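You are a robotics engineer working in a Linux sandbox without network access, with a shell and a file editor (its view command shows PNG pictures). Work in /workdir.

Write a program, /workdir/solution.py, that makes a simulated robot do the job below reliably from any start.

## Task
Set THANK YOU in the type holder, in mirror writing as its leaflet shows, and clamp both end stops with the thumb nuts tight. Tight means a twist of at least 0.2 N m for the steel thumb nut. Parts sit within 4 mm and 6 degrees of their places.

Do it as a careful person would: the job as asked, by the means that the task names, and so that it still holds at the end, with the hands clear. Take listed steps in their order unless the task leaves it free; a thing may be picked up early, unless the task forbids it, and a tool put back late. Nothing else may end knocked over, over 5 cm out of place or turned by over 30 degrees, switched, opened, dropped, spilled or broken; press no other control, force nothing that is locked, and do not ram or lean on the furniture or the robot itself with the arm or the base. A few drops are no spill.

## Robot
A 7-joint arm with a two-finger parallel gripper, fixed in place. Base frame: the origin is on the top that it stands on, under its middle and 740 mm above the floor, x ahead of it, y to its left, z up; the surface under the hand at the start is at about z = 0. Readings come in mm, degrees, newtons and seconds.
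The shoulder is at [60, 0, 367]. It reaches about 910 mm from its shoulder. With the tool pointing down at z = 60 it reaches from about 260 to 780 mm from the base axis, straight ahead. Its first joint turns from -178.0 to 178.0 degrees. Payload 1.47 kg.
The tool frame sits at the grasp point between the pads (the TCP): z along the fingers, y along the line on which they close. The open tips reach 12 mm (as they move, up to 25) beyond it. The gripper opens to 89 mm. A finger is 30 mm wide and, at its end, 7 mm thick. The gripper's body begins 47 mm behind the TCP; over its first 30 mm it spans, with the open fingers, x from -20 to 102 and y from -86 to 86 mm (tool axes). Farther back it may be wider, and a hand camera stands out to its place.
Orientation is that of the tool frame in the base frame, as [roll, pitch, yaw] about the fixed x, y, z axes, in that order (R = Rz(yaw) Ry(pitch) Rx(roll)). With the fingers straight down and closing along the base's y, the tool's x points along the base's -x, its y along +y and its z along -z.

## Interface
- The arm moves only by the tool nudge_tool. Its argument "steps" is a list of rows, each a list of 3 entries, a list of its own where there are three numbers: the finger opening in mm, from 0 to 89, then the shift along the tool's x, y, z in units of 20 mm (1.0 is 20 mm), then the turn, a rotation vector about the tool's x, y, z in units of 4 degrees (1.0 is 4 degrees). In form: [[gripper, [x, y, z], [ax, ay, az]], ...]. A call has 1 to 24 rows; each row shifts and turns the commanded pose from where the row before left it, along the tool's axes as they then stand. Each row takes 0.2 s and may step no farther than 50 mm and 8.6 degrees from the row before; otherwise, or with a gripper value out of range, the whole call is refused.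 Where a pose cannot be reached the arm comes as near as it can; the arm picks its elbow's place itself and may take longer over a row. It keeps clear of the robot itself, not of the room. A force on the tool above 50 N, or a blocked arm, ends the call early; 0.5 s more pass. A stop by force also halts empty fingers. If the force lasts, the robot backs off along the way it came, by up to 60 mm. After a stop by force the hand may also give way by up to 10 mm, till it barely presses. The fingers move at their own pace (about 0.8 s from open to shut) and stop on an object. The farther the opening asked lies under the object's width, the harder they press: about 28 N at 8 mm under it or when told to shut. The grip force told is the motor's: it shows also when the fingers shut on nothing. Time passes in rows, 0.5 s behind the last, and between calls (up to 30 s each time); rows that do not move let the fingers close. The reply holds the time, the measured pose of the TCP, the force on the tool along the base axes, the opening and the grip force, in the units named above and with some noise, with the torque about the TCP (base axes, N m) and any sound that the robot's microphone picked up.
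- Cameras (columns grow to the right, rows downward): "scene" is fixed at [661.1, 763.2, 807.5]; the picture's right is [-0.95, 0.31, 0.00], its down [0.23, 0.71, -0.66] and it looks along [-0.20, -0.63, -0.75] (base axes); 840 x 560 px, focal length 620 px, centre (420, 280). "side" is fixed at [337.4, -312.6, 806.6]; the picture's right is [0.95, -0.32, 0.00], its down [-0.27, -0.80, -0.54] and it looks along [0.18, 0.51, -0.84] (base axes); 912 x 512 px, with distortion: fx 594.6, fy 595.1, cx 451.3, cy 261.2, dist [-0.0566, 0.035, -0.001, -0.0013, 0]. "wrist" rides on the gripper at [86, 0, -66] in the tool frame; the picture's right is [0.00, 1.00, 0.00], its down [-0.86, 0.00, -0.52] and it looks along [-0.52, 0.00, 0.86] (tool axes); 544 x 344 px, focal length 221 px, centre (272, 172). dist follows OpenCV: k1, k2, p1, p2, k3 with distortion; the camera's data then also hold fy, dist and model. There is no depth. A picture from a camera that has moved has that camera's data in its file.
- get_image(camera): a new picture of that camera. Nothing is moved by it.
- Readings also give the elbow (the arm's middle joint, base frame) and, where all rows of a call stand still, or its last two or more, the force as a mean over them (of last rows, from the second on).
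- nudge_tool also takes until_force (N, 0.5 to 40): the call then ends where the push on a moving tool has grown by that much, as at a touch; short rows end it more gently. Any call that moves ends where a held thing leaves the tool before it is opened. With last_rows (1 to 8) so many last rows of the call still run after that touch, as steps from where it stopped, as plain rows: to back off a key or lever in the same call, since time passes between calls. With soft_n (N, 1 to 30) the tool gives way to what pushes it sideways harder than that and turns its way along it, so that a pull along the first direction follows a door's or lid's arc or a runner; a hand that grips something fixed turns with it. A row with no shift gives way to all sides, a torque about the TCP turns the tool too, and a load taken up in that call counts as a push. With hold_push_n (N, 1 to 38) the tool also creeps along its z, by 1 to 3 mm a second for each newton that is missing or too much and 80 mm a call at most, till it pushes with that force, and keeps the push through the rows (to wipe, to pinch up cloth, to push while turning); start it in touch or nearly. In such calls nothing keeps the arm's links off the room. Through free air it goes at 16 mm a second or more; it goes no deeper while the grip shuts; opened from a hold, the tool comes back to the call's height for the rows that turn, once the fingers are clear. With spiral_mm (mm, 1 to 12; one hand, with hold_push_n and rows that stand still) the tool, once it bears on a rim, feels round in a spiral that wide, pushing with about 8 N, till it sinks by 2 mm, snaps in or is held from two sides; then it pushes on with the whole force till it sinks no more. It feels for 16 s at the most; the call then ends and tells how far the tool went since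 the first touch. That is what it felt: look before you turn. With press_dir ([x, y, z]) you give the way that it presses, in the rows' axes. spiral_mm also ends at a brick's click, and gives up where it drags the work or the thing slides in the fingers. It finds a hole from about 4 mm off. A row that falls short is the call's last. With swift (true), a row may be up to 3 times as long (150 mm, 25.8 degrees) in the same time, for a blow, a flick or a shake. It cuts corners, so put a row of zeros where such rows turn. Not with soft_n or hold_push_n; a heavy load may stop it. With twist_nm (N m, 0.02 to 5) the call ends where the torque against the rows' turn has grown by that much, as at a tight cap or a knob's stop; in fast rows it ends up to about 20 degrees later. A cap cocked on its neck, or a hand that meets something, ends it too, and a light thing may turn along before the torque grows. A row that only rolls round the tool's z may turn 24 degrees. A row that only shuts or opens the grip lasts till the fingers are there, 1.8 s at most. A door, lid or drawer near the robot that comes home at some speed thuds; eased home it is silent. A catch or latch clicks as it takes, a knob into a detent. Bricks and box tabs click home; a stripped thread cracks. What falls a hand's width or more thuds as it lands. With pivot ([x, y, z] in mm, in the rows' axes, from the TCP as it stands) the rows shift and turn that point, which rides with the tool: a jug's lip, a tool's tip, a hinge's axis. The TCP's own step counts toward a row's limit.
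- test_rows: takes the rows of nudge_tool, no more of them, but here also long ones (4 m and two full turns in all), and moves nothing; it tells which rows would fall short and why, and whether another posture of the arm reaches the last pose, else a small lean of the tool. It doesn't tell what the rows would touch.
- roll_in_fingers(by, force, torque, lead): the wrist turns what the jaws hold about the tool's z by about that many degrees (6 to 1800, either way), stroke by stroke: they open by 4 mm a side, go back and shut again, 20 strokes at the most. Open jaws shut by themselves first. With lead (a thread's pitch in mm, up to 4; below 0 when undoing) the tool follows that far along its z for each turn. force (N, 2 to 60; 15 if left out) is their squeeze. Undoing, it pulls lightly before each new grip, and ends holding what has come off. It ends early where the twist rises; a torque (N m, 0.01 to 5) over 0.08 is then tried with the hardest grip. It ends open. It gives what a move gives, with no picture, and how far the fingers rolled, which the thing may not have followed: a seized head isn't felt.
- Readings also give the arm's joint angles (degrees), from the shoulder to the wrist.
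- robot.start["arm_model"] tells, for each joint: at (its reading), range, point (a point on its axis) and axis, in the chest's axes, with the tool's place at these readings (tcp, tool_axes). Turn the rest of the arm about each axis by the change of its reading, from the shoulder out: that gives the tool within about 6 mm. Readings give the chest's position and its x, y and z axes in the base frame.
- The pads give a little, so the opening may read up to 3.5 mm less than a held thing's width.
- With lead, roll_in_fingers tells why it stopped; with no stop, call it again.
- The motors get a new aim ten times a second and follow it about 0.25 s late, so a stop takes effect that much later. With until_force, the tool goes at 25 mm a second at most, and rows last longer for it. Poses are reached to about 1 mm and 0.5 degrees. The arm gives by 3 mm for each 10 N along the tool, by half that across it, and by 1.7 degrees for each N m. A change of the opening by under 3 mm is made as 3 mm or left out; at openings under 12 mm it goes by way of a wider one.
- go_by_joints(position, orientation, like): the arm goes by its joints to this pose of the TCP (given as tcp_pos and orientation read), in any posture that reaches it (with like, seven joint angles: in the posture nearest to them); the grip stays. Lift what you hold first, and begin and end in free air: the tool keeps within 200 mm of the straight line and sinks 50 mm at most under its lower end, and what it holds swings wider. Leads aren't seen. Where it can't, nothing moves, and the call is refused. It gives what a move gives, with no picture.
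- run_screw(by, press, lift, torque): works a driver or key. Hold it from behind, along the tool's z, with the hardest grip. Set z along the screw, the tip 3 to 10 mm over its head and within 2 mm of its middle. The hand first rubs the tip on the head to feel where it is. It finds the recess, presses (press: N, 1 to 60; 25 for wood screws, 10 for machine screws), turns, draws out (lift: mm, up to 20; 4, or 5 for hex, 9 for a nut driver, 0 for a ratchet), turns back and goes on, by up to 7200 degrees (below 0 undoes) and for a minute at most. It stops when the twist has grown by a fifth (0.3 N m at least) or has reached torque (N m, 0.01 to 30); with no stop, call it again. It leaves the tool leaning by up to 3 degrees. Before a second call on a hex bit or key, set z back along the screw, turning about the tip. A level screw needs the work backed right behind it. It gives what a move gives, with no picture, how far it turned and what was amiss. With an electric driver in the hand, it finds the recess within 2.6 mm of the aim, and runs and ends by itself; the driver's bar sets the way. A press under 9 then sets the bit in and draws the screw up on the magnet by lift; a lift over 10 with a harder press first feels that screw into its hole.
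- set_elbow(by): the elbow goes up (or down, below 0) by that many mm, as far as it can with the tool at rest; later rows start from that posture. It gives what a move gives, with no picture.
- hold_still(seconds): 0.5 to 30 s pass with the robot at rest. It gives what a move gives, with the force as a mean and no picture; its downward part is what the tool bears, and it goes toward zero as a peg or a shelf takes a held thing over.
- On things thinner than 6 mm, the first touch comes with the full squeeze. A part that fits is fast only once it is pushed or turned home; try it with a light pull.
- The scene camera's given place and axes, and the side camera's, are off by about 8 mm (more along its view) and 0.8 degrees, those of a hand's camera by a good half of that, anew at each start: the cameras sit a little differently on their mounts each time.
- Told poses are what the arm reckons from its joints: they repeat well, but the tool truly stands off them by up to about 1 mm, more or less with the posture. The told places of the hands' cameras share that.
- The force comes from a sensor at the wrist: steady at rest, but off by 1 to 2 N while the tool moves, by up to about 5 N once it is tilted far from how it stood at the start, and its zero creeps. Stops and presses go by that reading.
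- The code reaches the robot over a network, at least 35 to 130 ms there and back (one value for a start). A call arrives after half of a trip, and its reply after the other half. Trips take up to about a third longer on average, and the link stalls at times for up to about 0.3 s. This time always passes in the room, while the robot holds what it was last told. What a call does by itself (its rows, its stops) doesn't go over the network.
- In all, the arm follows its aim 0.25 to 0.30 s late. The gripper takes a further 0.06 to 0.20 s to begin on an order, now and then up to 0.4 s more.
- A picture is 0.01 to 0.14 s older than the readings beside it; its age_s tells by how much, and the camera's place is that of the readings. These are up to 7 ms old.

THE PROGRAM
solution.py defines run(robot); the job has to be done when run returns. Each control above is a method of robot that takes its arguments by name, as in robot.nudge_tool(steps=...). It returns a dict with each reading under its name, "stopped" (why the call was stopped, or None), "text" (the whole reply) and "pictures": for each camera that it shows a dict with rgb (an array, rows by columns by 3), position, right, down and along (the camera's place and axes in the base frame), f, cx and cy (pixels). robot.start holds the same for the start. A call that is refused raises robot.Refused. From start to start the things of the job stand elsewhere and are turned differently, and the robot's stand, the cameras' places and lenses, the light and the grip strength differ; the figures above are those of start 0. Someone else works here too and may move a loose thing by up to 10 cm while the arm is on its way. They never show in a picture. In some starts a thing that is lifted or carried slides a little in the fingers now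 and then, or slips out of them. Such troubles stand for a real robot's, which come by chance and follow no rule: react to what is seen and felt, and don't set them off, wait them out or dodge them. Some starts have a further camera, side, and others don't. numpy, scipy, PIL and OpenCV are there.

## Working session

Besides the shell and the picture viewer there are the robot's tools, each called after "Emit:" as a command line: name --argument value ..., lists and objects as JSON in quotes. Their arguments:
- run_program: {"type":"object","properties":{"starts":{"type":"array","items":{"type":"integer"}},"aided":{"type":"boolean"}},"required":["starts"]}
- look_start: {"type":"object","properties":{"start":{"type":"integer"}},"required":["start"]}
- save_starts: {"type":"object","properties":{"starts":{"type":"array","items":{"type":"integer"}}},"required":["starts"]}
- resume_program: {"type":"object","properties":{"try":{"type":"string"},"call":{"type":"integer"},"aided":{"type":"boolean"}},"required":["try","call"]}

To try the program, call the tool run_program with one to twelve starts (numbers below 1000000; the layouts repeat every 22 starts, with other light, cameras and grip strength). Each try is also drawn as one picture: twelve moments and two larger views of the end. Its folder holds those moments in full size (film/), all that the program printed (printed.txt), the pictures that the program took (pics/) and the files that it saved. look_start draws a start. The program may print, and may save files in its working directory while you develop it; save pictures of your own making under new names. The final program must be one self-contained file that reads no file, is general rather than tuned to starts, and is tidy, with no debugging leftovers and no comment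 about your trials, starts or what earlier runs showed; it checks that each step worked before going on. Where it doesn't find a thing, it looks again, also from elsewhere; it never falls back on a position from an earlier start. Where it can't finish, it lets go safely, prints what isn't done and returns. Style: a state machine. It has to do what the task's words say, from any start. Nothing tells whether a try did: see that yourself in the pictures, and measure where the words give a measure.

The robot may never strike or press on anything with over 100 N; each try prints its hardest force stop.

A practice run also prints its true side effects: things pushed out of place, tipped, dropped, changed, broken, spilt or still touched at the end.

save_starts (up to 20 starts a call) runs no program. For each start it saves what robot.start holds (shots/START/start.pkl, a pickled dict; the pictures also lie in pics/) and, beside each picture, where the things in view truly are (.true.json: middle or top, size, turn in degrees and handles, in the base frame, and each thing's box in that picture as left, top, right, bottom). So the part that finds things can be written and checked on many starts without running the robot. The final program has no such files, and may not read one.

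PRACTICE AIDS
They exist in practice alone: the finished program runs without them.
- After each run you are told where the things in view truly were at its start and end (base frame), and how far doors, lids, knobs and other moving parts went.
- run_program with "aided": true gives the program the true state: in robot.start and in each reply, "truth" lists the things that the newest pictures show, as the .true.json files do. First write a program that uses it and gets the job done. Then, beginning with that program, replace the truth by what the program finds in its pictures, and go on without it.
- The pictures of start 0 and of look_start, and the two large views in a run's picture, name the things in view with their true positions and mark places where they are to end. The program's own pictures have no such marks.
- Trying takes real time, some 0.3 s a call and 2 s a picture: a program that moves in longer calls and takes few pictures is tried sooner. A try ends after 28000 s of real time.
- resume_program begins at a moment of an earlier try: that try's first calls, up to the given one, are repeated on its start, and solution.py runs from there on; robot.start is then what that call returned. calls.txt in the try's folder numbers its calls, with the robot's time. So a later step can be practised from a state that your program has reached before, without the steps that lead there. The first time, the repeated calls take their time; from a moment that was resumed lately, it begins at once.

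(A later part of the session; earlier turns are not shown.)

```bash
cd /workdir; ls; ls dev runs; cat dev/base.py dev/kin0.py dev/exp_common.py dev/mont.py dev/cal0.py
```

```text
dev
pics
runs
shots
solution.py
start0
dev:
a.png
b.png
base.py
cal0.py
cal1.py
d0.npy
d1.npy
exp_common.py
kin0.py
m0.png
m1.png
m2.png
m3.png
mont.py
t1.py
t2.py

runs:
003_start9
004_start0
005_start0
006_start0
007_start0
009_start0
010_start0
import numpy as np, cv2, pickle, time
from scipy.spatial.transform import Rotation as Rot
np.set_printoptions(precision=2,suppress=True,linewidth=200)
def Rof(o): return Rot.from_euler('xyz',o,degrees=True).as_matrix()
def Rz(a):
    a=np.radians(a);c,s=np.cos(a),np.sin(a);return np.array([[c,-s,0],[s,c,0],[0,0,1.]])
def Ry(a):
    a=np.radians(a);c,s=np.cos(a),np.sin(a);return np.array([[c,0,s],[0,1,0],[-s,0,c]])
def down(yaw,tilt=0):
    # yaw: heading of -tool x
    return Rz(yaw)@np.diag([-1.,1,-1])@Ry(tilt)
class A:
    def __init__(s,robot):
        s.r=robot; s.last=robot.start; s.grip=89; s.log=[]
    @property
    def p(s): return np.array(s.last['tcp_pos'])
    @property
    def R(s): return Rof(s.last['orientation'])
    def rows(s,p,R,step=40,ang=8,p0=None,R0=None):
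        p0=s.p if p0 is None else p0; R0=s.R if R0 is None else R0
        rv=Rot.from_matrix(R0.T@R).as_rotvec()
        n=int(max(1,np.ceil(np.linalg.norm(p-p0)/step),np.ceil(np.degrees(np.linalg.norm(rv))/ang)))
        out=[];Rc=R0
        for i in range(n):
            out.append([s.grip,(Rc.T@(p-p0)/n/20).tolist(),(np.degrees(rv)/n/4).tolist()])
            Rc=Rc@Rot.from_rotvec(rv/n).as_matrix()
        return out
    def do(s,rows,**k):
        while rows:
            s.last=s.r.nudge_tool(steps=rows[:24],**k); rows=rows[24:]
            if s.last['stopped']: print('STOP',s.last['stopped']); break
        return s.last
    def go(s,p,R,step=40,v=True,**k):
        p=np.array(p,float)
        s.do(s.rows(p,R,step),**k)
        if v: print('go',p,'err',s.p-p,np.degrees(Rot.from_matrix(s.R@R.T).as_rotvec()),'t',s.last['clock'],'F',s.last['wrist_force'],'J',s.last['joint angles'],'w',s.last['gripper_width'])
    def snap(s,tag,cam='wrist'):
        r=s.r.get_image(camera=cam)
        s.last=r if 'tcp_pos' in r else s.last
        d={k:v for k,v in r.items() if k!='pictures'}; d['pic']=dict(r['pictures'][cam]); d['tag']=tag
        s.log.append(d); return d
    def save(s): pickle.dump(s.log,open('log.pkl','wb'))
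class Kin:
    def __init__(s,start):
        m=start['arm_model']; o=np.array([0,0,367.])
        s.at=np.array(m['at']); s.lim=np.array(m['range']); s.pt=np.array(m['point'])+o
        s.ax=np.array(m['axis']); s.ax/=np.linalg.norm(s.ax,axis=1)[:,None]
        s.tcp=np.array(m['tcp'])+o; s.R0=np.array(m['tool_axes']).T
    def fk(s,q):
        R=np.eye(3);t=np.zeros(3);P=[];Ax=[]
        for i in range(7):
            P.append(R@s.pt[i]+t);Ax.append(R@s.ax[i])
            Ri=Rot.from_rotvec(s.ax[i]*np.radians(q[i]-s.at[i])).as_matrix()
            t=t+R@(s.pt[i]-Ri@s.pt[i]);R=R@Ri
        return R@s.tcp+t,R@s.R0,np.array(P),np.array(Ax)
    def ik(s,p,R,q=None):
        if q is None:
            az=np.degrees(np.arctan2(p[1],p[0]-60)); yaw=np.degrees(np.arctan2(-R[1,0],-R[0,0]))
            q=np.array([az,30,0,120,0,30,(az-yaw)%360-180.])
        q=np.array(q,float)
        for it in range(60):
            t,Rt,P,Ax=s.fk(q)
            e=np.r_[p-t,200*Rot.from_matrix(R@Rt.T).as_rotvec()]
            J=np.vstack([np.cross(Ax,t-P).T,200*Ax.T]); J[:,2]=0
            dq=J.T@np.linalg.solve(J@J.T+100*np.eye(6),e)
            q+=np.degrees(dq)*min(1,.4/max(1e-9,abs(dq).max()))
        return q
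class X(A):
    def __init__(s,robot):
        A.__init__(s,robot); s.K=Kin(robot.start); s.cp=s.p; s.cR=s.R
    def gj(s,p,R):
        p=np.array(p,float); q=s.K.ik(p,R)
        s.last=s.r.go_by_joints(position=p.tolist(),orientation=Rot.from_matrix(R).as_euler('xyz',degrees=True).tolist(),like=q.tolist()); s.cp=p; s.cR=s.R
    def mv(s,p,R=None,step=40,**k):
        p=np.array(p,float); R=s.cR if R is None else R
        s.do(s.rows(p,R,step,p0=s.cp,R0=s.cR),**k); s.cp=p; s.cR=R
        if s.last['stopped']: s.cp=s.p
    def snap(s,tag,cam='wrist'):
        d=A.snap(s,tag,cam); d['st']={k:v for k,v in s.last.items() if k not in('pictures','truth')}; return d
    def g(s,g):
        s.grip=g; s.do([[g,[0,0,0],[0,0,0]]]); print('grip',g,s.last['gripper_width'],s.last['grasp_force'],s.last['wrist_force'])
    def short(s,t=''): print(t,'|',(s.last['stopped'] or '')[:150],s.p,s.last['orientation'],s.last['wrist_force'],s.last['ft_torque'],s.last['clock'],{k:v for k,v in s.last.items() if k not in s.r.start and 'joints allow' not in k and k!='mean force'})
    def tr(s,n,cam='wrist'):
        r=s.r.get_image(camera=cam); o=[t for t in r['truth'] if any(k in t['name'] for k in n)]; print([(t['name'],t['centre'],t['yaw'],t['tilt']) for t in o]); return o
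import sys,pickle,cv2,numpy as np
def mont(ims,cols,path,scale=1):
    ims=[cv2.resize(i,None,fx=scale,fy=scale,interpolation=cv2.INTER_CUBIC if scale>1 else cv2.INTER_AREA) if scale!=1 else i for i in ims]
    h=max(i.shape[0] for i in ims);w=max(i.shape[1] for i in ims)
    ims=[cv2.copyMakeBorder(i,0,h-i.shape[0],0,w-i.shape[1],0) for i in ims]
    while len(ims)%cols: ims.append(np.zeros_like(ims[0]))
    cv2.imwrite(path,np.vstack([np.hstack(ims[i:i+cols]) for i in range(0,len(ims),cols)]))
if __name__=='__main__':
    L=pickle.load(open(sys.argv[1],'rb')); idx=eval(sys.argv[2]); ims=[]
    for i in idx:
        im=L[i]['pic']['rgb'][:,:,::-1].copy(); cv2.putText(im,f"{i} {L[i]['tag']}",(3,14),0,.45,(0,0,255),1); ims.append(im)
    mont(ims,int(sys.argv[3]),sys.argv[5] if len(sys.argv)>5 else 'dev/a.png',float(sys.argv[4]))
import pickle,numpy as np,cv2,sys
from scipy.spatial.transform import Rotation as Rot
from scipy.optimize import least_squares
np.set_printoptions(precision=3,suppress=True,linewidth=200)
def cam(p,d=np.zeros(7)):
    R=np.array([p['right'],p['down'],p['along']]).T
    u,_,vt=np.linalg.svd(R);R=u@vt
    return p['position']+R@d[:3],R@Rot.from_rotvec(np.radians(d[3:6])).as_matrix(),p['f']*(1+d[6]/100)
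def proj(c,P):
    q=(np.asarray(P,float)-c[0])@c[1]; return q[...,:2]/q[...,2:]*c[2]+CC
CC=np.array([271.5,171.5])
def back(c,uv,z):
    uv=np.asarray(uv,float)
    d=np.concatenate([(uv-CC)/c[2],np.ones(uv.shape[:-1]+(1,))],-1)@c[1].T
    return c[0]+d*((z-c[0][2])/d[...,2:])
def ortho(img,c,xy,z,half,res,yaw=0,hy=None):
    g=np.arange(-half,half+1e-6,res); gy=g if hy is None else np.arange(-hy,hy+1e-6,res)
    X,Y=np.meshgrid(g,-gy); a=np.radians(yaw)
    P=np.stack([xy[0]+X*np.cos(a)-Y*np.sin(a),xy[1]+X*np.sin(a)+Y*np.cos(a),np.full_like(X,z)],-1)
    uv=proj(c,P).astype(np.float32)
    return cv2.remap(img,uv[...,0],uv[...,1],cv2.INTER_CUBIC),P,uv
def glyph(img,c,xy):
    o,P,uv=ortho(img,c,xy,23,18,.2)
    if uv[...,0].min()<0 or uv[...,0].max()>543 or uv[...,1].min()<0 or uv[...,1].max()>343:
        pass
    o=o.astype(np.float32); r,g,b=o[...,0],o[...,1],o[...,2]
    m=((r>g*1.02)&(r>b*1.35)&(b>65)&(r>140)).astype(np.uint8)
    n,l,st,ce=cv2.connectedComponentsWithStats(m)
    if n<2: return None
    k=1+np.argmax(st[1:,4]); m=l==k
    ar=m.sum()*.04
    if ar<50: return None
    u=uv[m]
    if u[:,0].min()<3 or u[:,0].max()>540 or u[:,1].min()<3 or u[:,1].max()>340: return None
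    lum=r+g
    hi=np.median(lum[m]); md=cv2.dilate(m.astype(np.uint8),np.ones((5,5)))>0
    w=np.clip((lum-(0.5*(hi+115)))/(hi-115)*3+.5,0,1)*md*(r>g)
    return proj(c,(P*w[...,None]).sum((0,1))/w.sum()),w.sum()*.04
if __name__=='__main__':
    L=pickle.load(open('runs/004_start0/log.pkl','rb'))
    T={}
    for d in L:
        for t in d['truth']:
            if t['name'].startswith('letter'): T[t['name']]=t
    names=list(T); obs=[]
    for i,d in enumerate(L[:26]):
        c=cam(d['pic'])
        for j,n in enumerate(names):
            P=np.array(T[n]['centre'][:2]+[23]); q=(P-c[0])@c[1]
            if q[2]<30 or np.linalg.norm(q)>300 or (c[0][2]-23)/np.linalg.norm(q)<.62: continue
            uv=proj(c,P)
            if not(0<uv[0]<544 and 0<uv[1]<205): continue
            g=glyph(d['pic']['rgb'],c,P)
            if g: obs.append((i,j,g[0],g[1]))
    def res(x,useF):
        d=x[:7].copy(); d[6]*=useF
        return np.concatenate([proj(cam(L[i]['pic'],d),[*x[7+2*j:9+2*j],23])-uv for i,j,uv,a in obs]+[x[:7]*.01,(x[7:]-x0[7:])*.001])
    x0=np.concatenate([np.zeros(7)]+[T[n]['centre'][:2] for n in names])
    for useF in (0,1):
        s=least_squares(res,x0,args=(useF,),loss='soft_l1',f_scale=.5)
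        print(s.x[:7],np.sqrt(np.mean(s.fun[:2*len(obs)]**2)),len(obs)); print((s.x[7:]-x0[7:]).reshape(-1,2).T,names)
        if not useF: np.save('dev/d0.npy',s.x[:7])
    for (i,j,uv,a),r in zip(obs,s.fun.reshape(-1)[:2*len(obs)].reshape(-1,2)): print(i,names[j][7],uv.round(),round(a),r)
```

```bash
cd /workdir; cat solution.py | tail -150; cat runs/010_start0/printed.txt | cut -c1-220 | head -150
```

```text
import numpy as np, cv2, pickle, time
from scipy.spatial.transform import Rotation as Rot
np.set_printoptions(precision=2,suppress=True,linewidth=200)
def Rof(o): return Rot.from_euler('xyz',o,degrees=True).as_matrix()
def Rz(a):
    a=np.radians(a);c,s=np.cos(a),np.sin(a);return np.array([[c,-s,0],[s,c,0],[0,0,1.]])
def Ry(a):
    a=np.radians(a);c,s=np.cos(a),np.sin(a);return np.array([[c,0,s],[0,1,0],[-s,0,c]])
def down(yaw,tilt=0):
    # yaw: heading of -tool x
    return Rz(yaw)@np.diag([-1.,1,-1])@Ry(tilt)
class A:
    def __init__(s,robot):
        s.r=robot; s.last=robot.start; s.grip=89; s.log=[]
    @property
    def p(s): return np.array(s.last['tcp_pos'])
    @property
    def R(s): return Rof(s.last['orientation'])
    def rows(s,p,R,step=40,ang=8,p0=None,R0=None):
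        p0=s.p if p0 is None else p0; R0=s.R if R0 is None else R0
        rv=Rot.from_matrix(R0.T@R).as_rotvec()
        n=int(max(1,np.ceil(np.linalg.norm(p-p0)/step),np.ceil(np.degrees(np.linalg.norm(rv))/ang)))
        out=[];Rc=R0
        for i in range(n):
            out.append([s.grip,(Rc.T@(p-p0)/n/20).tolist(),(np.degrees(rv)/n/4).tolist()])
            Rc=Rc@Rot.from_rotvec(rv/n).as_matrix()
        return out
    def do(s,rows,**k):
        while rows:
            s.last=s.r.nudge_tool(steps=rows[:24],**k); rows=rows[24:]
            if s.last['stopped']: print('STOP',s.last['stopped']); break
        return s.last
    def go(s,p,R,step=40,v=True,**k):
        p=np.array(p,float)
        s.do(s.rows(p,R,step),**k)
        if v: print('go',p,'err',s.p-p,np.degrees(Rot.from_matrix(s.R@R.T).as_rotvec()),'t',s.last['clock'],'F',s.last['wrist_force'],'J',s.last['joint angles'],'w',s.last['gripper_width'])
    def snap(s,tag,cam='wrist'):
        r=s.r.get_image(camera=cam)
        s.last=r if 'tcp_pos' in r else s.last
        d={k:v for k,v in r.items() if k!='pictures'}; d['pic']=dict(r['pictures'][cam]); d['tag']=tag
        s.log.append(d); return d
    def save(s): pickle.dump(s.log,open('log.pkl','wb'))
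class Kin:
    def __init__(s,start):
        m=start['arm_model']; o=np.array([0,0,367.])
        s.at=np.array(m['at']); s.lim=np.array(m['range']); s.pt=np.array(m['point'])+o
        s.ax=np.array(m['axis']); s.ax/=np.linalg.norm(s.ax,axis=1)[:,None]
        s.tcp=np.array(m['tcp'])+o; s.R0=np.array(m['tool_axes']).T
    def fk(s,q):
        R=np.eye(3);t=np.zeros(3);P=[];Ax=[]
        for i in range(7):
            P.append(R@s.pt[i]+t);Ax.append(R@s.ax[i])
            Ri=Rot.from_rotvec(s.ax[i]*np.radians(q[i]-s.at[i])).as_matrix()
            t=t+R@(s.pt[i]-Ri@s.pt[i]);R=R@Ri
        return R@s.tcp+t,R@s.R0,np.array(P),np.array(Ax)
    def ik(s,p,R,q=None):
        if q is None:
            az=np.degrees(np.arctan2(p[1],p[0]-60)); yaw=np.degrees(np.arctan2(-R[1,0],-R[0,0]))
            q=np.array([az,30,0,120,0,30,(az-yaw)%360-180.])
        q=np.array(q,float)
        for it in range(60):
            t,Rt,P,Ax=s.fk(q)
            e=np.r_[p-t,200*Rot.from_matrix(R@Rt.T).as_rotvec()]
            J=np.vstack([np.cross(Ax,t-P).T,200*Ax.T]); J[:,2]=0
            dq=J.T@np.linalg.solve(J@J.T+100*np.eye(6),e)
            q+=np.degrees(dq)*min(1,.4/max(1e-9,abs(dq).max()))
        return q
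class X(A):
    def __init__(s,robot):
        A.__init__(s,robot); s.K=Kin(robot.start); s.cp=s.p; s.cR=s.R
    def gj(s,p,R):
        p=np.array(p,float); q=s.K.ik(p,R)
        s.last=s.r.go_by_joints(position=p.tolist(),orientation=Rot.from_matrix(R).as_euler('xyz',degrees=True).tolist(),like=q.tolist()); s.cp=p; s.cR=s.R
    def mv(s,p,R=None,step=40,**k):
        p=np.array(p,float); R=s.cR if R is None else R
        s.do(s.rows(p,R,step,p0=s.cp,R0=s.cR),**k); s.cp=p; s.cR=R
        if s.last['stopped']: s.cp=s.p
    def snap(s,tag,cam='wrist'):
        d=A.snap(s,tag,cam); d['st']={k:v for k,v in s.last.items() if k not in('pictures','truth')}; return d
    def g(s,g):
        s.grip=g; s.do([[g,[0,0,0],[0,0,0]]]); print('grip',g,s.last['gripper_width'],s.last['grasp_force'],s.last['wrist_force'])
    def short(s,t=''): print(t,'|',(s.last['stopped'] or '')[:150],s.p,s.last['orientation'],s.last['wrist_force'],s.last['ft_torque'],s.last['clock'],{k:v for k,v in s.last.items() if k not in s.r.start and 'joints allow' not in k and k!='mean force'})
    def tr(s,n,cam='wrist'):
        r=s.r.get_image(camera=cam); o=[t for t in r['truth'] if any(k in t['name'] for k in n)]; print([(t['name'],t['centre'],t['yaw'],t['tilt']) for t in o]); return o
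def run(robot):
    a=X(robot)
    c=np.array([488.4,148.8,0.]);u=Rz(45)[:,0]; v=Rz(45)[:,1]; Z=np.array([0,0,1.])
    R=down(225); p=np.array([473.8,245.45,0])+7.5*u
    a.g(40); a.gj(p+70*Z,R); a.mv(p+60*Z); t=a.tr([' u '])[0]
    R=down(180+t['yaw']); p=np.array(t['centre'][:2]+[0])+7.5*R[:,0]; a.gj(p+70*Z,R); a.snap('above')
    a.mv(p+35*Z); a.snap('at'); a.g(0); a.snap('gripped'); a.mv(p+90*Z); a.snap('lifted'); a.tr([' u '])
    R=down(225); p=c+(-66.5+7.5)*u
    a.gj(p+90*Z,R); a.mv(p+66*Z,R); a.short('over'); a.snap('over')
    a.mv(p+50*Z,step=1,until_force=4); a.short('in'); a.snap('in')
    a.g(30); a.snap('open'); a.mv(p+90*Z); a.snap('up'); a.tr(['holder',' u '])
    # stop
    R=down(139); p=np.array([559.6,92.2,0]); a.g(40); a.gj(p+70*Z,R); a.tr(['stop']); a.mv(p+31.5*Z,R); a.g(0); a.snap('stop gripped'); a.mv(p+90*Z)
    R=down(225); p=c+102.7*u; a.gj(p+90*Z,R); a.mv(p+72*Z,R); a.snap('stop over')
    for z in (66,62,58,54,50,47,45,43,42):
        a.mv(p+z*Z,step=1); a.short(z)
        if a.last['wrist_force'][2]>15: break
    a.snap('stop in')
    a.g(32); a.mv(p+90*Z); a.snap('up'); a.tr(['holder','stop'])
    # nut
    R=down(180); p=np.array([635,235,0]); a.g(45); a.gj(p+70*Z,R); a.snap('nut'); a.tr(['nut']); a.mv(p+28*Z); a.g(0); a.g(45); R=down(270); a.gj(p+28*Z,R); a.g(0); a.snap('nut gripped'); a.mv(p+90*Z)
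    R=down(225); p=c+114.7*u; a.gj(p+90*Z,R); a.mv(p+70*Z,R); a.snap('nut over')
    a.mv(p+58*Z,step=.7,until_force=4); a.short('nut in'); a.snap('nut in')
    a.last=robot.nudge_tool(steps=[[0,[0,0,0],[0,0,0]]]*6,hold_push_n=6); a.short('push'); a.tr(['nut'])
    for k in range(8):
        a.last=robot.roll_in_fingers(by=900,force=15,torque=.3,lead=1.0); a.short('roll'); a.snap('roll'); a.tr(['holder','nut'])
        if a.last['stopped'] : break
    print(a.last['text'])
    a.grip=45; a.cp=a.p; a.cR=a.R; a.mv(p+90*Z); a.snap('end'); a.tr(['holder','nut','stop'])
    a.g(40); R=down(225); p=c+20*u; a.gj(p+90*Z,R); a.mv(p+44*Z,R); a.g(0)
    for k in range(1,5): a.mv(p+44*Z+v*1.5*k); a.short('side')
    a.tr(['holder'])
    if abs(a.last['wrist_force'][1])<5:
        for k in range(1,4): a.mv(p+(44+3*k)*Z+v*6); a.short('lift')
        a.tr(['holder'])
    a.mv(p+44*Z); a.g(45); a.mv(p+90*Z)
    a.save()
grip 40 40.5 0.0 [0.2, -0.1, 0.0]
[('letter u type', [473.0, 246.0, 12.0], 45.0, 0)]
grip 0 21.1 27.7 [-0.2, 0.0, 0.3]
[('letter u type', [473.0, 245.0, 67.0], 45.0, 0)]
over |  [446.8 106.4  65.8] [-180.0, -0.2, 44.7] [-0.3, -0.5, -0.8] [0.06, -0.04, 0.02] 12.6 {}
STOP stopped in row 15: the force on the tool changed by as much as was asked; the commanded pose now lies on the row's line, as far along as the tool got
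in | stopped in row 15: the force on the tool changed by as much as was asked; the commanded pose now lies on the row's line, as far along as the tool got [447.3 107.1  54.9] [-179.9, -0.2, 44.8] [-0.1, -0.3, 0.4] [-0.03
grip 30 30.0 0.0 [-0.1, 0.1, -0.2]
[('type holder', [488.0, 149.0, 19.0], -135.0, 0), ('letter u type', [441.0, 102.0, 32.0], 45.0, 0)]
grip 40 40.0 0.0 [-0.2, 0.0, -0.4]
[('black end stop', [560.0, 92.0, 8.0], -41.0, 0), ('black end stop', [539.0, 12.0, 8.0], 38.0, 0)]
grip 0 20.9 27.5 [0.0, 0.2, -0.1]
66 |  [560.7 221.3  65.4] [-180.0, 0.0, 45.0] [-0.3, -0.2, -1.2] [0.02, -0.04, 0.01] 30.5 {}
62 |  [561.  221.2  62. ] [-180.0, 0.0, 45.0] [-0.2, 0.1, -1.4] [-0.01, -0.03, 0.01] 32.0 {}
58 |  [561.  221.2  58.1] [-180.0, 0.0, 45.0] [0.0, 0.0, -1.3] [-0.01, -0.01, 0.0] 33.4 {}
54 |  [561.4 221.3  54.3] [-180.0, 0.0, 45.0] [-0.2, -0.1, -1.2] [0.0, -0.02, 0.0] 34.8 {}
50 |  [561.4 221.7  50.2] [-180.0, 0.0, 45.0] [-0.3, -0.3, -1.4] [0.03, -0.06, 0.02] 36.2 {}
47 |  [561.1 221.2  46.8] [-180.0, 0.0, 45.0] [-0.4, -0.2, -1.3] [0.03, -0.07, 0.01] 37.5 {}
45 |  [560.9 221.2  44.8] [-180.0, 0.0, 45.0] [0.0, 0.0, -1.5] [-0.01, 0.0, 0.0] 38.5 {}
43 |  [561.  221.3  43.7] [-180.0, 0.0, 45.0] [-1.0, -0.4, 0.4] [0.01, 0.01, -0.01] 39.6 {}
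42 |  [561.  221.3  43.7] [-179.9, 0.0, 45.0] [-0.6, -0.4, 0.9] [0.05, 0.0, 0.01] 40.4 {}
grip 32 31.6 0.0 [0.0, 0.1, -0.4]
[('type holder', [488.0, 149.0, 19.0], -135.0, 0), ('black end stop', [561.0, 221.0, 20.0], 45.0, 0), ('black end stop', [539.0, 12.0, 8.0], 38.0, 0)]
grip 45 44.4 0.1 [0.0, -0.4, -0.3]
[('steel thumb nut', [635.0, 235.0, 7.0], 177.0, 0), ('steel thumb nut', [441.0, -9.0, 7.0], 17.0, 0)]
grip 0 26.0 27.9 [0.0, -0.1, 0.1]
grip 45 44.8 0.1 [-0.2, -0.2, -0.3]
grip 0 26.0 28.2 [-0.2, -0.1, -0.4]
STOP stopped in row 14: the force on the tool changed by as much as was asked; the commanded pose now lies on the row's line, as far along as the tool got
nut in | stopped in row 14: the force on the tool changed by as much as was asked; the commanded pose now lies on the row's line, as far along as the tool got [569.3 229.7  60.4] [179.9, 0.0, 45.0] [-0.1, -0.3, -0.6] [0.
push |  [569.3 229.7  60.4] [179.9, 0.0, 45.1] [-2.2, -1.1, 3.8] [0.01, 0.12, 0.04] 63.8 {}
[('steel thumb nut', [569.0, 230.0, 39.0], 132.0, 0), ('steel thumb nut', [441.0, -9.0, 7.0], 17.0, 0)]
roll |  [569.7 229.   58.6] [179.8, -0.4, -135.8] [-0.6, 0.0, -0.2] [-0.01, -0.09, 0.0] 115.3 {'fingers rolled': 900.0, 'strokes': 6}
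[('type holder', [488.0, 148.0, 19.0], -135.0, 0), ('steel thumb nut', [569.0, 229.0, 37.0], -50.0, 0), ('steel thumb nut', [441.0, -9.0, 7.0], 17.0, 0)]
roll |  [569.7 229.3  56.2] [178.9, 0.0, -136.3] [-0.1, -0.4, 0.0] [0.03, -0.02, 0.0] 175.2 {'fingers rolled': 900.0, 'strokes': 6}
[('type holder', [488.0, 148.0, 19.0], -135.0, 0), ('steel thumb nut', [569.0, 229.0, 34.0], 126.0, 0), ('steel thumb nut', [441.0, -9.0, 7.0], 17.0, 0)]
roll | the twist at the wrist rose to the torque asked for [569.5 229.6  55.6] [179.3, 0.4, -136.5] [-0.4, -0.3, -0.4] [0.03, -0.07, 0.01] 210.7 {'fingers rolled': 356.0, 'strokes': 4}
[('type holder', [488.0, 148.0, 19.0], -135.0, 0), ('steel thumb nut', [569.0, 229.0, 33.0], 122.0, 0), ('steel thumb nut', [441.0, -9.0, 7.0], 17.0, 0)]
clock: 210.7
tcp_pos: [569.5, 229.6, 55.6]
orientation: [179.3, 0.4, -136.5]
wrist_force: [-0.4, -0.3, -0.4]
mean force: [-0.41, -0.2, -0.49]
ft_torque: [0.03, -0.07, 0.01]
gripper_width: 38.4
grasp_force: 0.1
joint angles: [47.7, 45.8, -25.2, 104.4, 32.0, 36.9, 139.4]
elbow: [240.1, 165.1, 537.0]
chest position: [-0.1, -0.0, 367.1]
chest axes: [[1.0, 0.0, 0.0], [0.0, 1.0, 0.0], [0.0, 0.0, 1.0]]
fingers rolled: 356.0
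strokes: 4
stopped: the twist at the wrist rose to the torque asked for
[('type holder', [488.0, 148.0, 19.0], -135.0, 0), ('black end stop', [561.0, 221.0, 19.0], 45.0, 0), ('black end stop', [539.0, 12.0, 8.0], 38.0, 0), ('steel thumb nut', [569.0, 229.0, 33.0], 122.0, 0), ('steel thumb nu
grip 40 39.6 0.0 [-0.1, -0.4, -0.3]
grip 0 33.6 28.3 [-0.2, -0.7, 0.9]
side |  [503.  163.2  43.7] [180.0, 0.0, 44.9] [1.8, -0.9, 0.2] [-0.11, 0.06, -0.09] 220.7 {}
side |  [502.9 163.2  43.7] [179.9, 0.0, 44.9] [5.0, -2.8, -0.2] [-0.14, -0.09, -0.1] 221.6 {}
side |  [502.9 163.2  43.7] [179.8, 0.0, 44.9] [6.9, -4.5, -0.2] [0.22, -0.18, 0.04] 222.4 {}
side |  [502.9 163.2  43.7] [179.8, -0.1, 44.9] [7.6, -4.8, -0.5] [0.09, 0.03, 0.04] 223.2 {}
[('type holder', [488.0, 148.0, 19.0], -135.0, 0)]
lift |  [500.4 163.9  43.8] [179.8, 0.0, 45.0] [7.2, -3.1, -4.7] [0.19, -0.16, 0.22] 224.2 {}
lift |  [496.6 164.8  44. ] [180.0, 0.3, 45.1] [3.9, -1.6, -8.0] [0.1, -0.27, 0.25] 225.0 {}
lift |  [494.5 165.3  44.4] [-179.8, 0.6, 45.2] [0.7, -1.6, -14.5] [0.13, -0.09, 0.06] 225.8 {}
[('type holder', [480.0, 150.0, 19.0], -135.0, 0)]
grip 45 44.4 0.1 [-0.1, -0.4, -0.4]
```

View /workdir/start0/pics/000_scene.png

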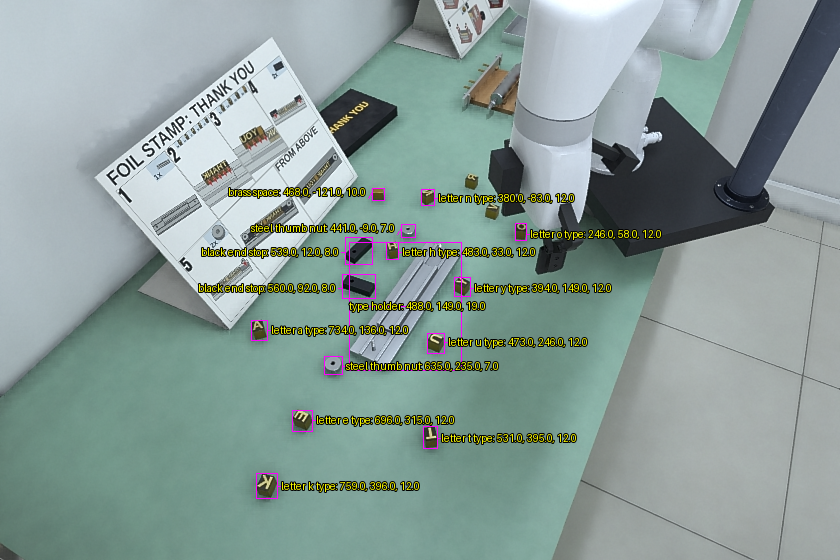

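```bash
cd /workdir; python3 - <<'E'
import pickle
for n in ['004_start0','005_start0','006_start0','010_start0']:
    L=pickle.load(open(f'runs/{n}/log.pkl','rb')); print(n,[(i,d['tag']) for i,d in enumerate(L)])
E
python3 dev/mont.py runs/010_start0/log.pkl "[0,1,2,3,4,5,7,8,9,10,12,14]" 3 1; cat dev/t1.py; cat shots/0/pics/*scene.true.json | head -c 3000; ls shots/0 shots/0/pics
```

```text
004_start0 [(0, 'first'), (1, 'h0'), (2, 'h1'), (3, 'h2'), (4, 'h3'), (5, 'h4'), (6, 'h5'), (7, 'h6'), (8, 'h7'), (9, 'h8'), (10, 'h9'), (11, 'h10'), (12, 'h11'), (13, 'h12'), (14, 'letter u type'), (15, 'letter u type'), (16, 'letter y type'), (17, 'letter y type'), (18, 'letter h type'), (19, 'letter h type'), (20, 'black end stop'), (21, 'black end stop'), (22, 'steel thumb nut'), (23, 'steel thumb nut'), (24, 'brass space'), (25, 'brass space'), (26, 'g60'), (27, 'g40'), (28, 'g30'), (29, 'g20'), (30, 'g10'), (31, 'g0')]
005_start0 [(0, 'hand89_65'), (1, 'hand89_155'), (2, 'hand89_245'), (3, 'hand89_335'), (4, 'hand30_65'), (5, 'hand30_155'), (6, 'hand30_245'), (7, 'hand30_335'), (8, 'orb60_60'), (9, 'orb60_110'), (10, 'orb60_160'), (11, 'orb60_210'), (12, 'orb60_260'), (13, 'orb60_310'), (14, 'orb60_360'), (15, 'orb110_60'), (16, 'orb110_110'), (17, 'orb110_160'), (18, 'orb110_210'), (19, 'orb110_260'), (20, 'orb110_310'), (21, 'orb110_360'), (22, 'h-112_0_45'), (23, 'h-112_0_135'), (24, 'h-112_0_225'), (25, 'h-112_0_315'), (26, 'h112_0_45'), (27, 'h112_0_135'), (28, 'h112_0_225'), (29, 'h112_0_315'), (30, 'h0_0_45'), (31, 'h0_0_135'), (32, 'h0_0_225'), (33, 'h0_0_315'), (34, 'h0_-70_315'), (35, 'h-90_-70_315'), (36, 'h90_-70_315'), (37, 'h0_70_135'), (38, 'h-90_70_135'), (39, 'h90_70_135'), (40, 'h-140_0_45'), (41, 'h-140_0_225'), (42, 'h140_0_45'), (43, 'h140_0_225')]
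006_start0 [(0, 'above'), (1, 'at'), (2, 'gripped'), (3, 'lifted'), (4, 'over'), (5, 'in'), (6, 'open'), (7, 'up'), (8, 'stop gripped'), (9, 'stop over'), (10, 'stop in'), (11, 'up'), (12, 'nut'), (13, 'nut gripped'), (14, 'nut over'), (15, 'nut in'), (16, 'roll'), (17, 'roll'), (18, 'roll'), (19, 'roll'), (20, 'roll'), (21, 'roll'), (22, 'end')]
010_start0 [(0, 'above'), (1, 'at'), (2, 'gripped'), (3, 'lifted'), (4, 'over'), (5, 'in'), (6, 'open'), (7, 'up'), (8, 'stop gripped'), (9, 'stop over'), (10, 'stop in'), (11, 'up'), (12, 'nut'), (13, 'nut gripped'), (14, 'nut over'), (15, 'nut in'), (16, 'roll'), (17, 'roll'), (18, 'roll'), (19, 'end')]
import pickle,numpy as np,cv2
import sys; sys.path.insert(0,'dev')
from mont import mont
def projf(p,P):
    R=np.array([p['right'],p['down'],p['along']]).T
    q=(P-p['position'])@R; x=q[...,0]/q[...,2];y=q[...,1]/q[...,2]
    if 'dist' in p:
        k1,k2,p1,p2,k3=p['dist'];r2=x*x+y*y;f=1+k1*r2+k2*r2*r2+k3*r2**3
        x,y=x*f+2*p1*x*y+p2*(r2+2*x*x),y*f+p1*(r2+2*y*y)+2*p2*x*y
    return np.stack([x*p['f']+p['cx']-.5,y*p.get('fy',p['f'])+p['cy']-.5],-1)
if __name__=='__main__':
  ims=[]
  for s,c in [(9,'scene'),(7,'scene'),(15,'scene'),(4,'scene'),(0,'side'),(15,'side'),(17,'side'),(5,'side'),(4,'side')]:
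    p=pickle.load(open(f'shots/{s}/start.pkl','rb'))['pictures'][c]
    g=np.arange(-260,260,1.);X,Y=np.meshgrid(g,-g)
    uv=projf(p,np.stack([X,Y,np.full_like(X,100)],-1)).astype(np.float32)
    o=cv2.remap(p['rgb'][:,:,::-1].copy(),uv[...,0],uv[...,1],cv2.INTER_LINEAR)
    o=(255*(o/255)**.6).astype(np.uint8)
    for k in range(-250,260,50):
        cv2.line(o,(260+k,0),(260+k,520),(0,0,255) if k==0 else (255,150,0),1);cv2.line(o,(0,260+k),(520,260+k),(0,0,255) if k==0 else (255,150,0),1)
    ims.append(o)
  mont(ims,3,'dev/a.png')
{"time_s": 0.0, "things": [{"name": "type holder", "centre": [488.0, 149.0, 19.0], "size": [265.0, 68.0, 37.0], "yaw": -135.0, "tilt": 0, "foot_top_z": [0.0, 37.0], "box": [349, 242, 461, 370]}, {"name": "letter t type", "centre": [531.0, 395.0, 12.0], "size": [16.0, 21.0, 23.0], "yaw": -9.0, "tilt": 0, "foot_top_z": [0.0, 23.0], "box": [423, 426, 437, 448]}, {"name": "letter h type", "centre": [483.0, 33.0, 12.0], "size": [16.0, 21.0, 23.0], "yaw": -2.0, "tilt": 0, "foot_top_z": [0.0, 23.0], "box": [386, 242, 398, 259]}, {"name": "letter a type", "centre": [734.0, 136.0, 12.0], "size": [18.0, 21.0, 23.0], "yaw": -179.0, "tilt": 0, "foot_top_z": [0.0, 23.0], "box": [251, 320, 267, 340]}, {"name": "letter n type", "centre": [380.0, -83.0, 12.0], "size": [16.0, 21.0, 23.0], "yaw": -70.0, "tilt": 0, "foot_top_z": [0.0, 23.0], "box": [421, 189, 434, 205]}, {"name": "letter k type", "centre": [759.0, 396.0, 12.0], "size": [18.0, 21.0, 23.0], "yaw": 148.0, "tilt": 0, "foot_top_z": [0.0, 23.0], "box": [256, 473, 277, 498]}, {"name": "brass space", "centre": [468.0, -121.0, 10.0], "size": [14.0, 21.0, 19.0], "yaw": -105.0, "tilt": 0, "foot_top_z": [0.0, 19.0], "box": [372, 188, 384, 200]}, {"name": "letter y type", "centre": [394.0, 149.0, 12.0], "size":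 [17.0, 21.0, 23.0], "yaw": -142.0, "tilt": 0, "foot_top_z": [0.0, 23.0], "box": [454, 277, 470, 296]}, {"name": "letter o type", "centre": [246.0, 58.0, 12.0], "size": [18.0, 21.0, 23.0], "yaw": 156.0, "tilt": 0, "foot_top_z": [0.0, 23.0], "box": [515, 223, 526, 240]}, {"name": "letter u type", "centre": [473.0, 246.0, 12.0], "size": [16.0, 21.0, 23.0], "yaw": 45.0, "tilt": 0, "foot_top_z": [0.0, 23.0], "box": [427, 333, 444, 353]}, {"name": "black end stop", "centre": [560.0, 92.0, 8.0], "size": [52.0, 21.0, 15.0], "yaw": -41.0, "tilt": 0, "foot_top_z": [0.0, 15.0], "box": [342, 274, 375, 298]}, {"name": "black end stop", "centre": [539.0, 12.0, 8.0], "size": [52.0, 21.0, 15.0], "yaw": 38.0, "tilt": 0, "foot_top_z": [0.0, 15.0], "box": [345, 237, 372, 264]}, {"name": "steel thumb nut", "centre": [635.0, 235.0, 7.0], "size": [26.0, 26.0, 13.0], "yaw": 177.0, "tilt": 0, "foot_top_z": [0.0, 13.0], "box": [324, 356, 342, 374]}, {"name": "steel thumb nut", "centre": [441.0, -9.0, 7.0], "size": [26.0, 26.0, 13.0], "yaw": 17.0, "tilt": 0, "foot_top_z": [0.0, 13.0], "box": [401, 224, 415, 237]}, {"name": "letter e type", "centre": [696.0, 315.0, 12.0], "size": [16.0, 21.0, 23.0], "yaw": -132.0, "tilt": 0, "foot_top_z": [0.0, 23.0], "box": [292, 410, 312, 431]}]}shots/0:
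pics
start.pkl

shots/0/pics:
000_scene.json
000_scene.png
000_scene.true.json
000_side.json
000_side.png
000_side.true.json
000_wrist.json
000_wrist.png
000_wrist.true.json
```

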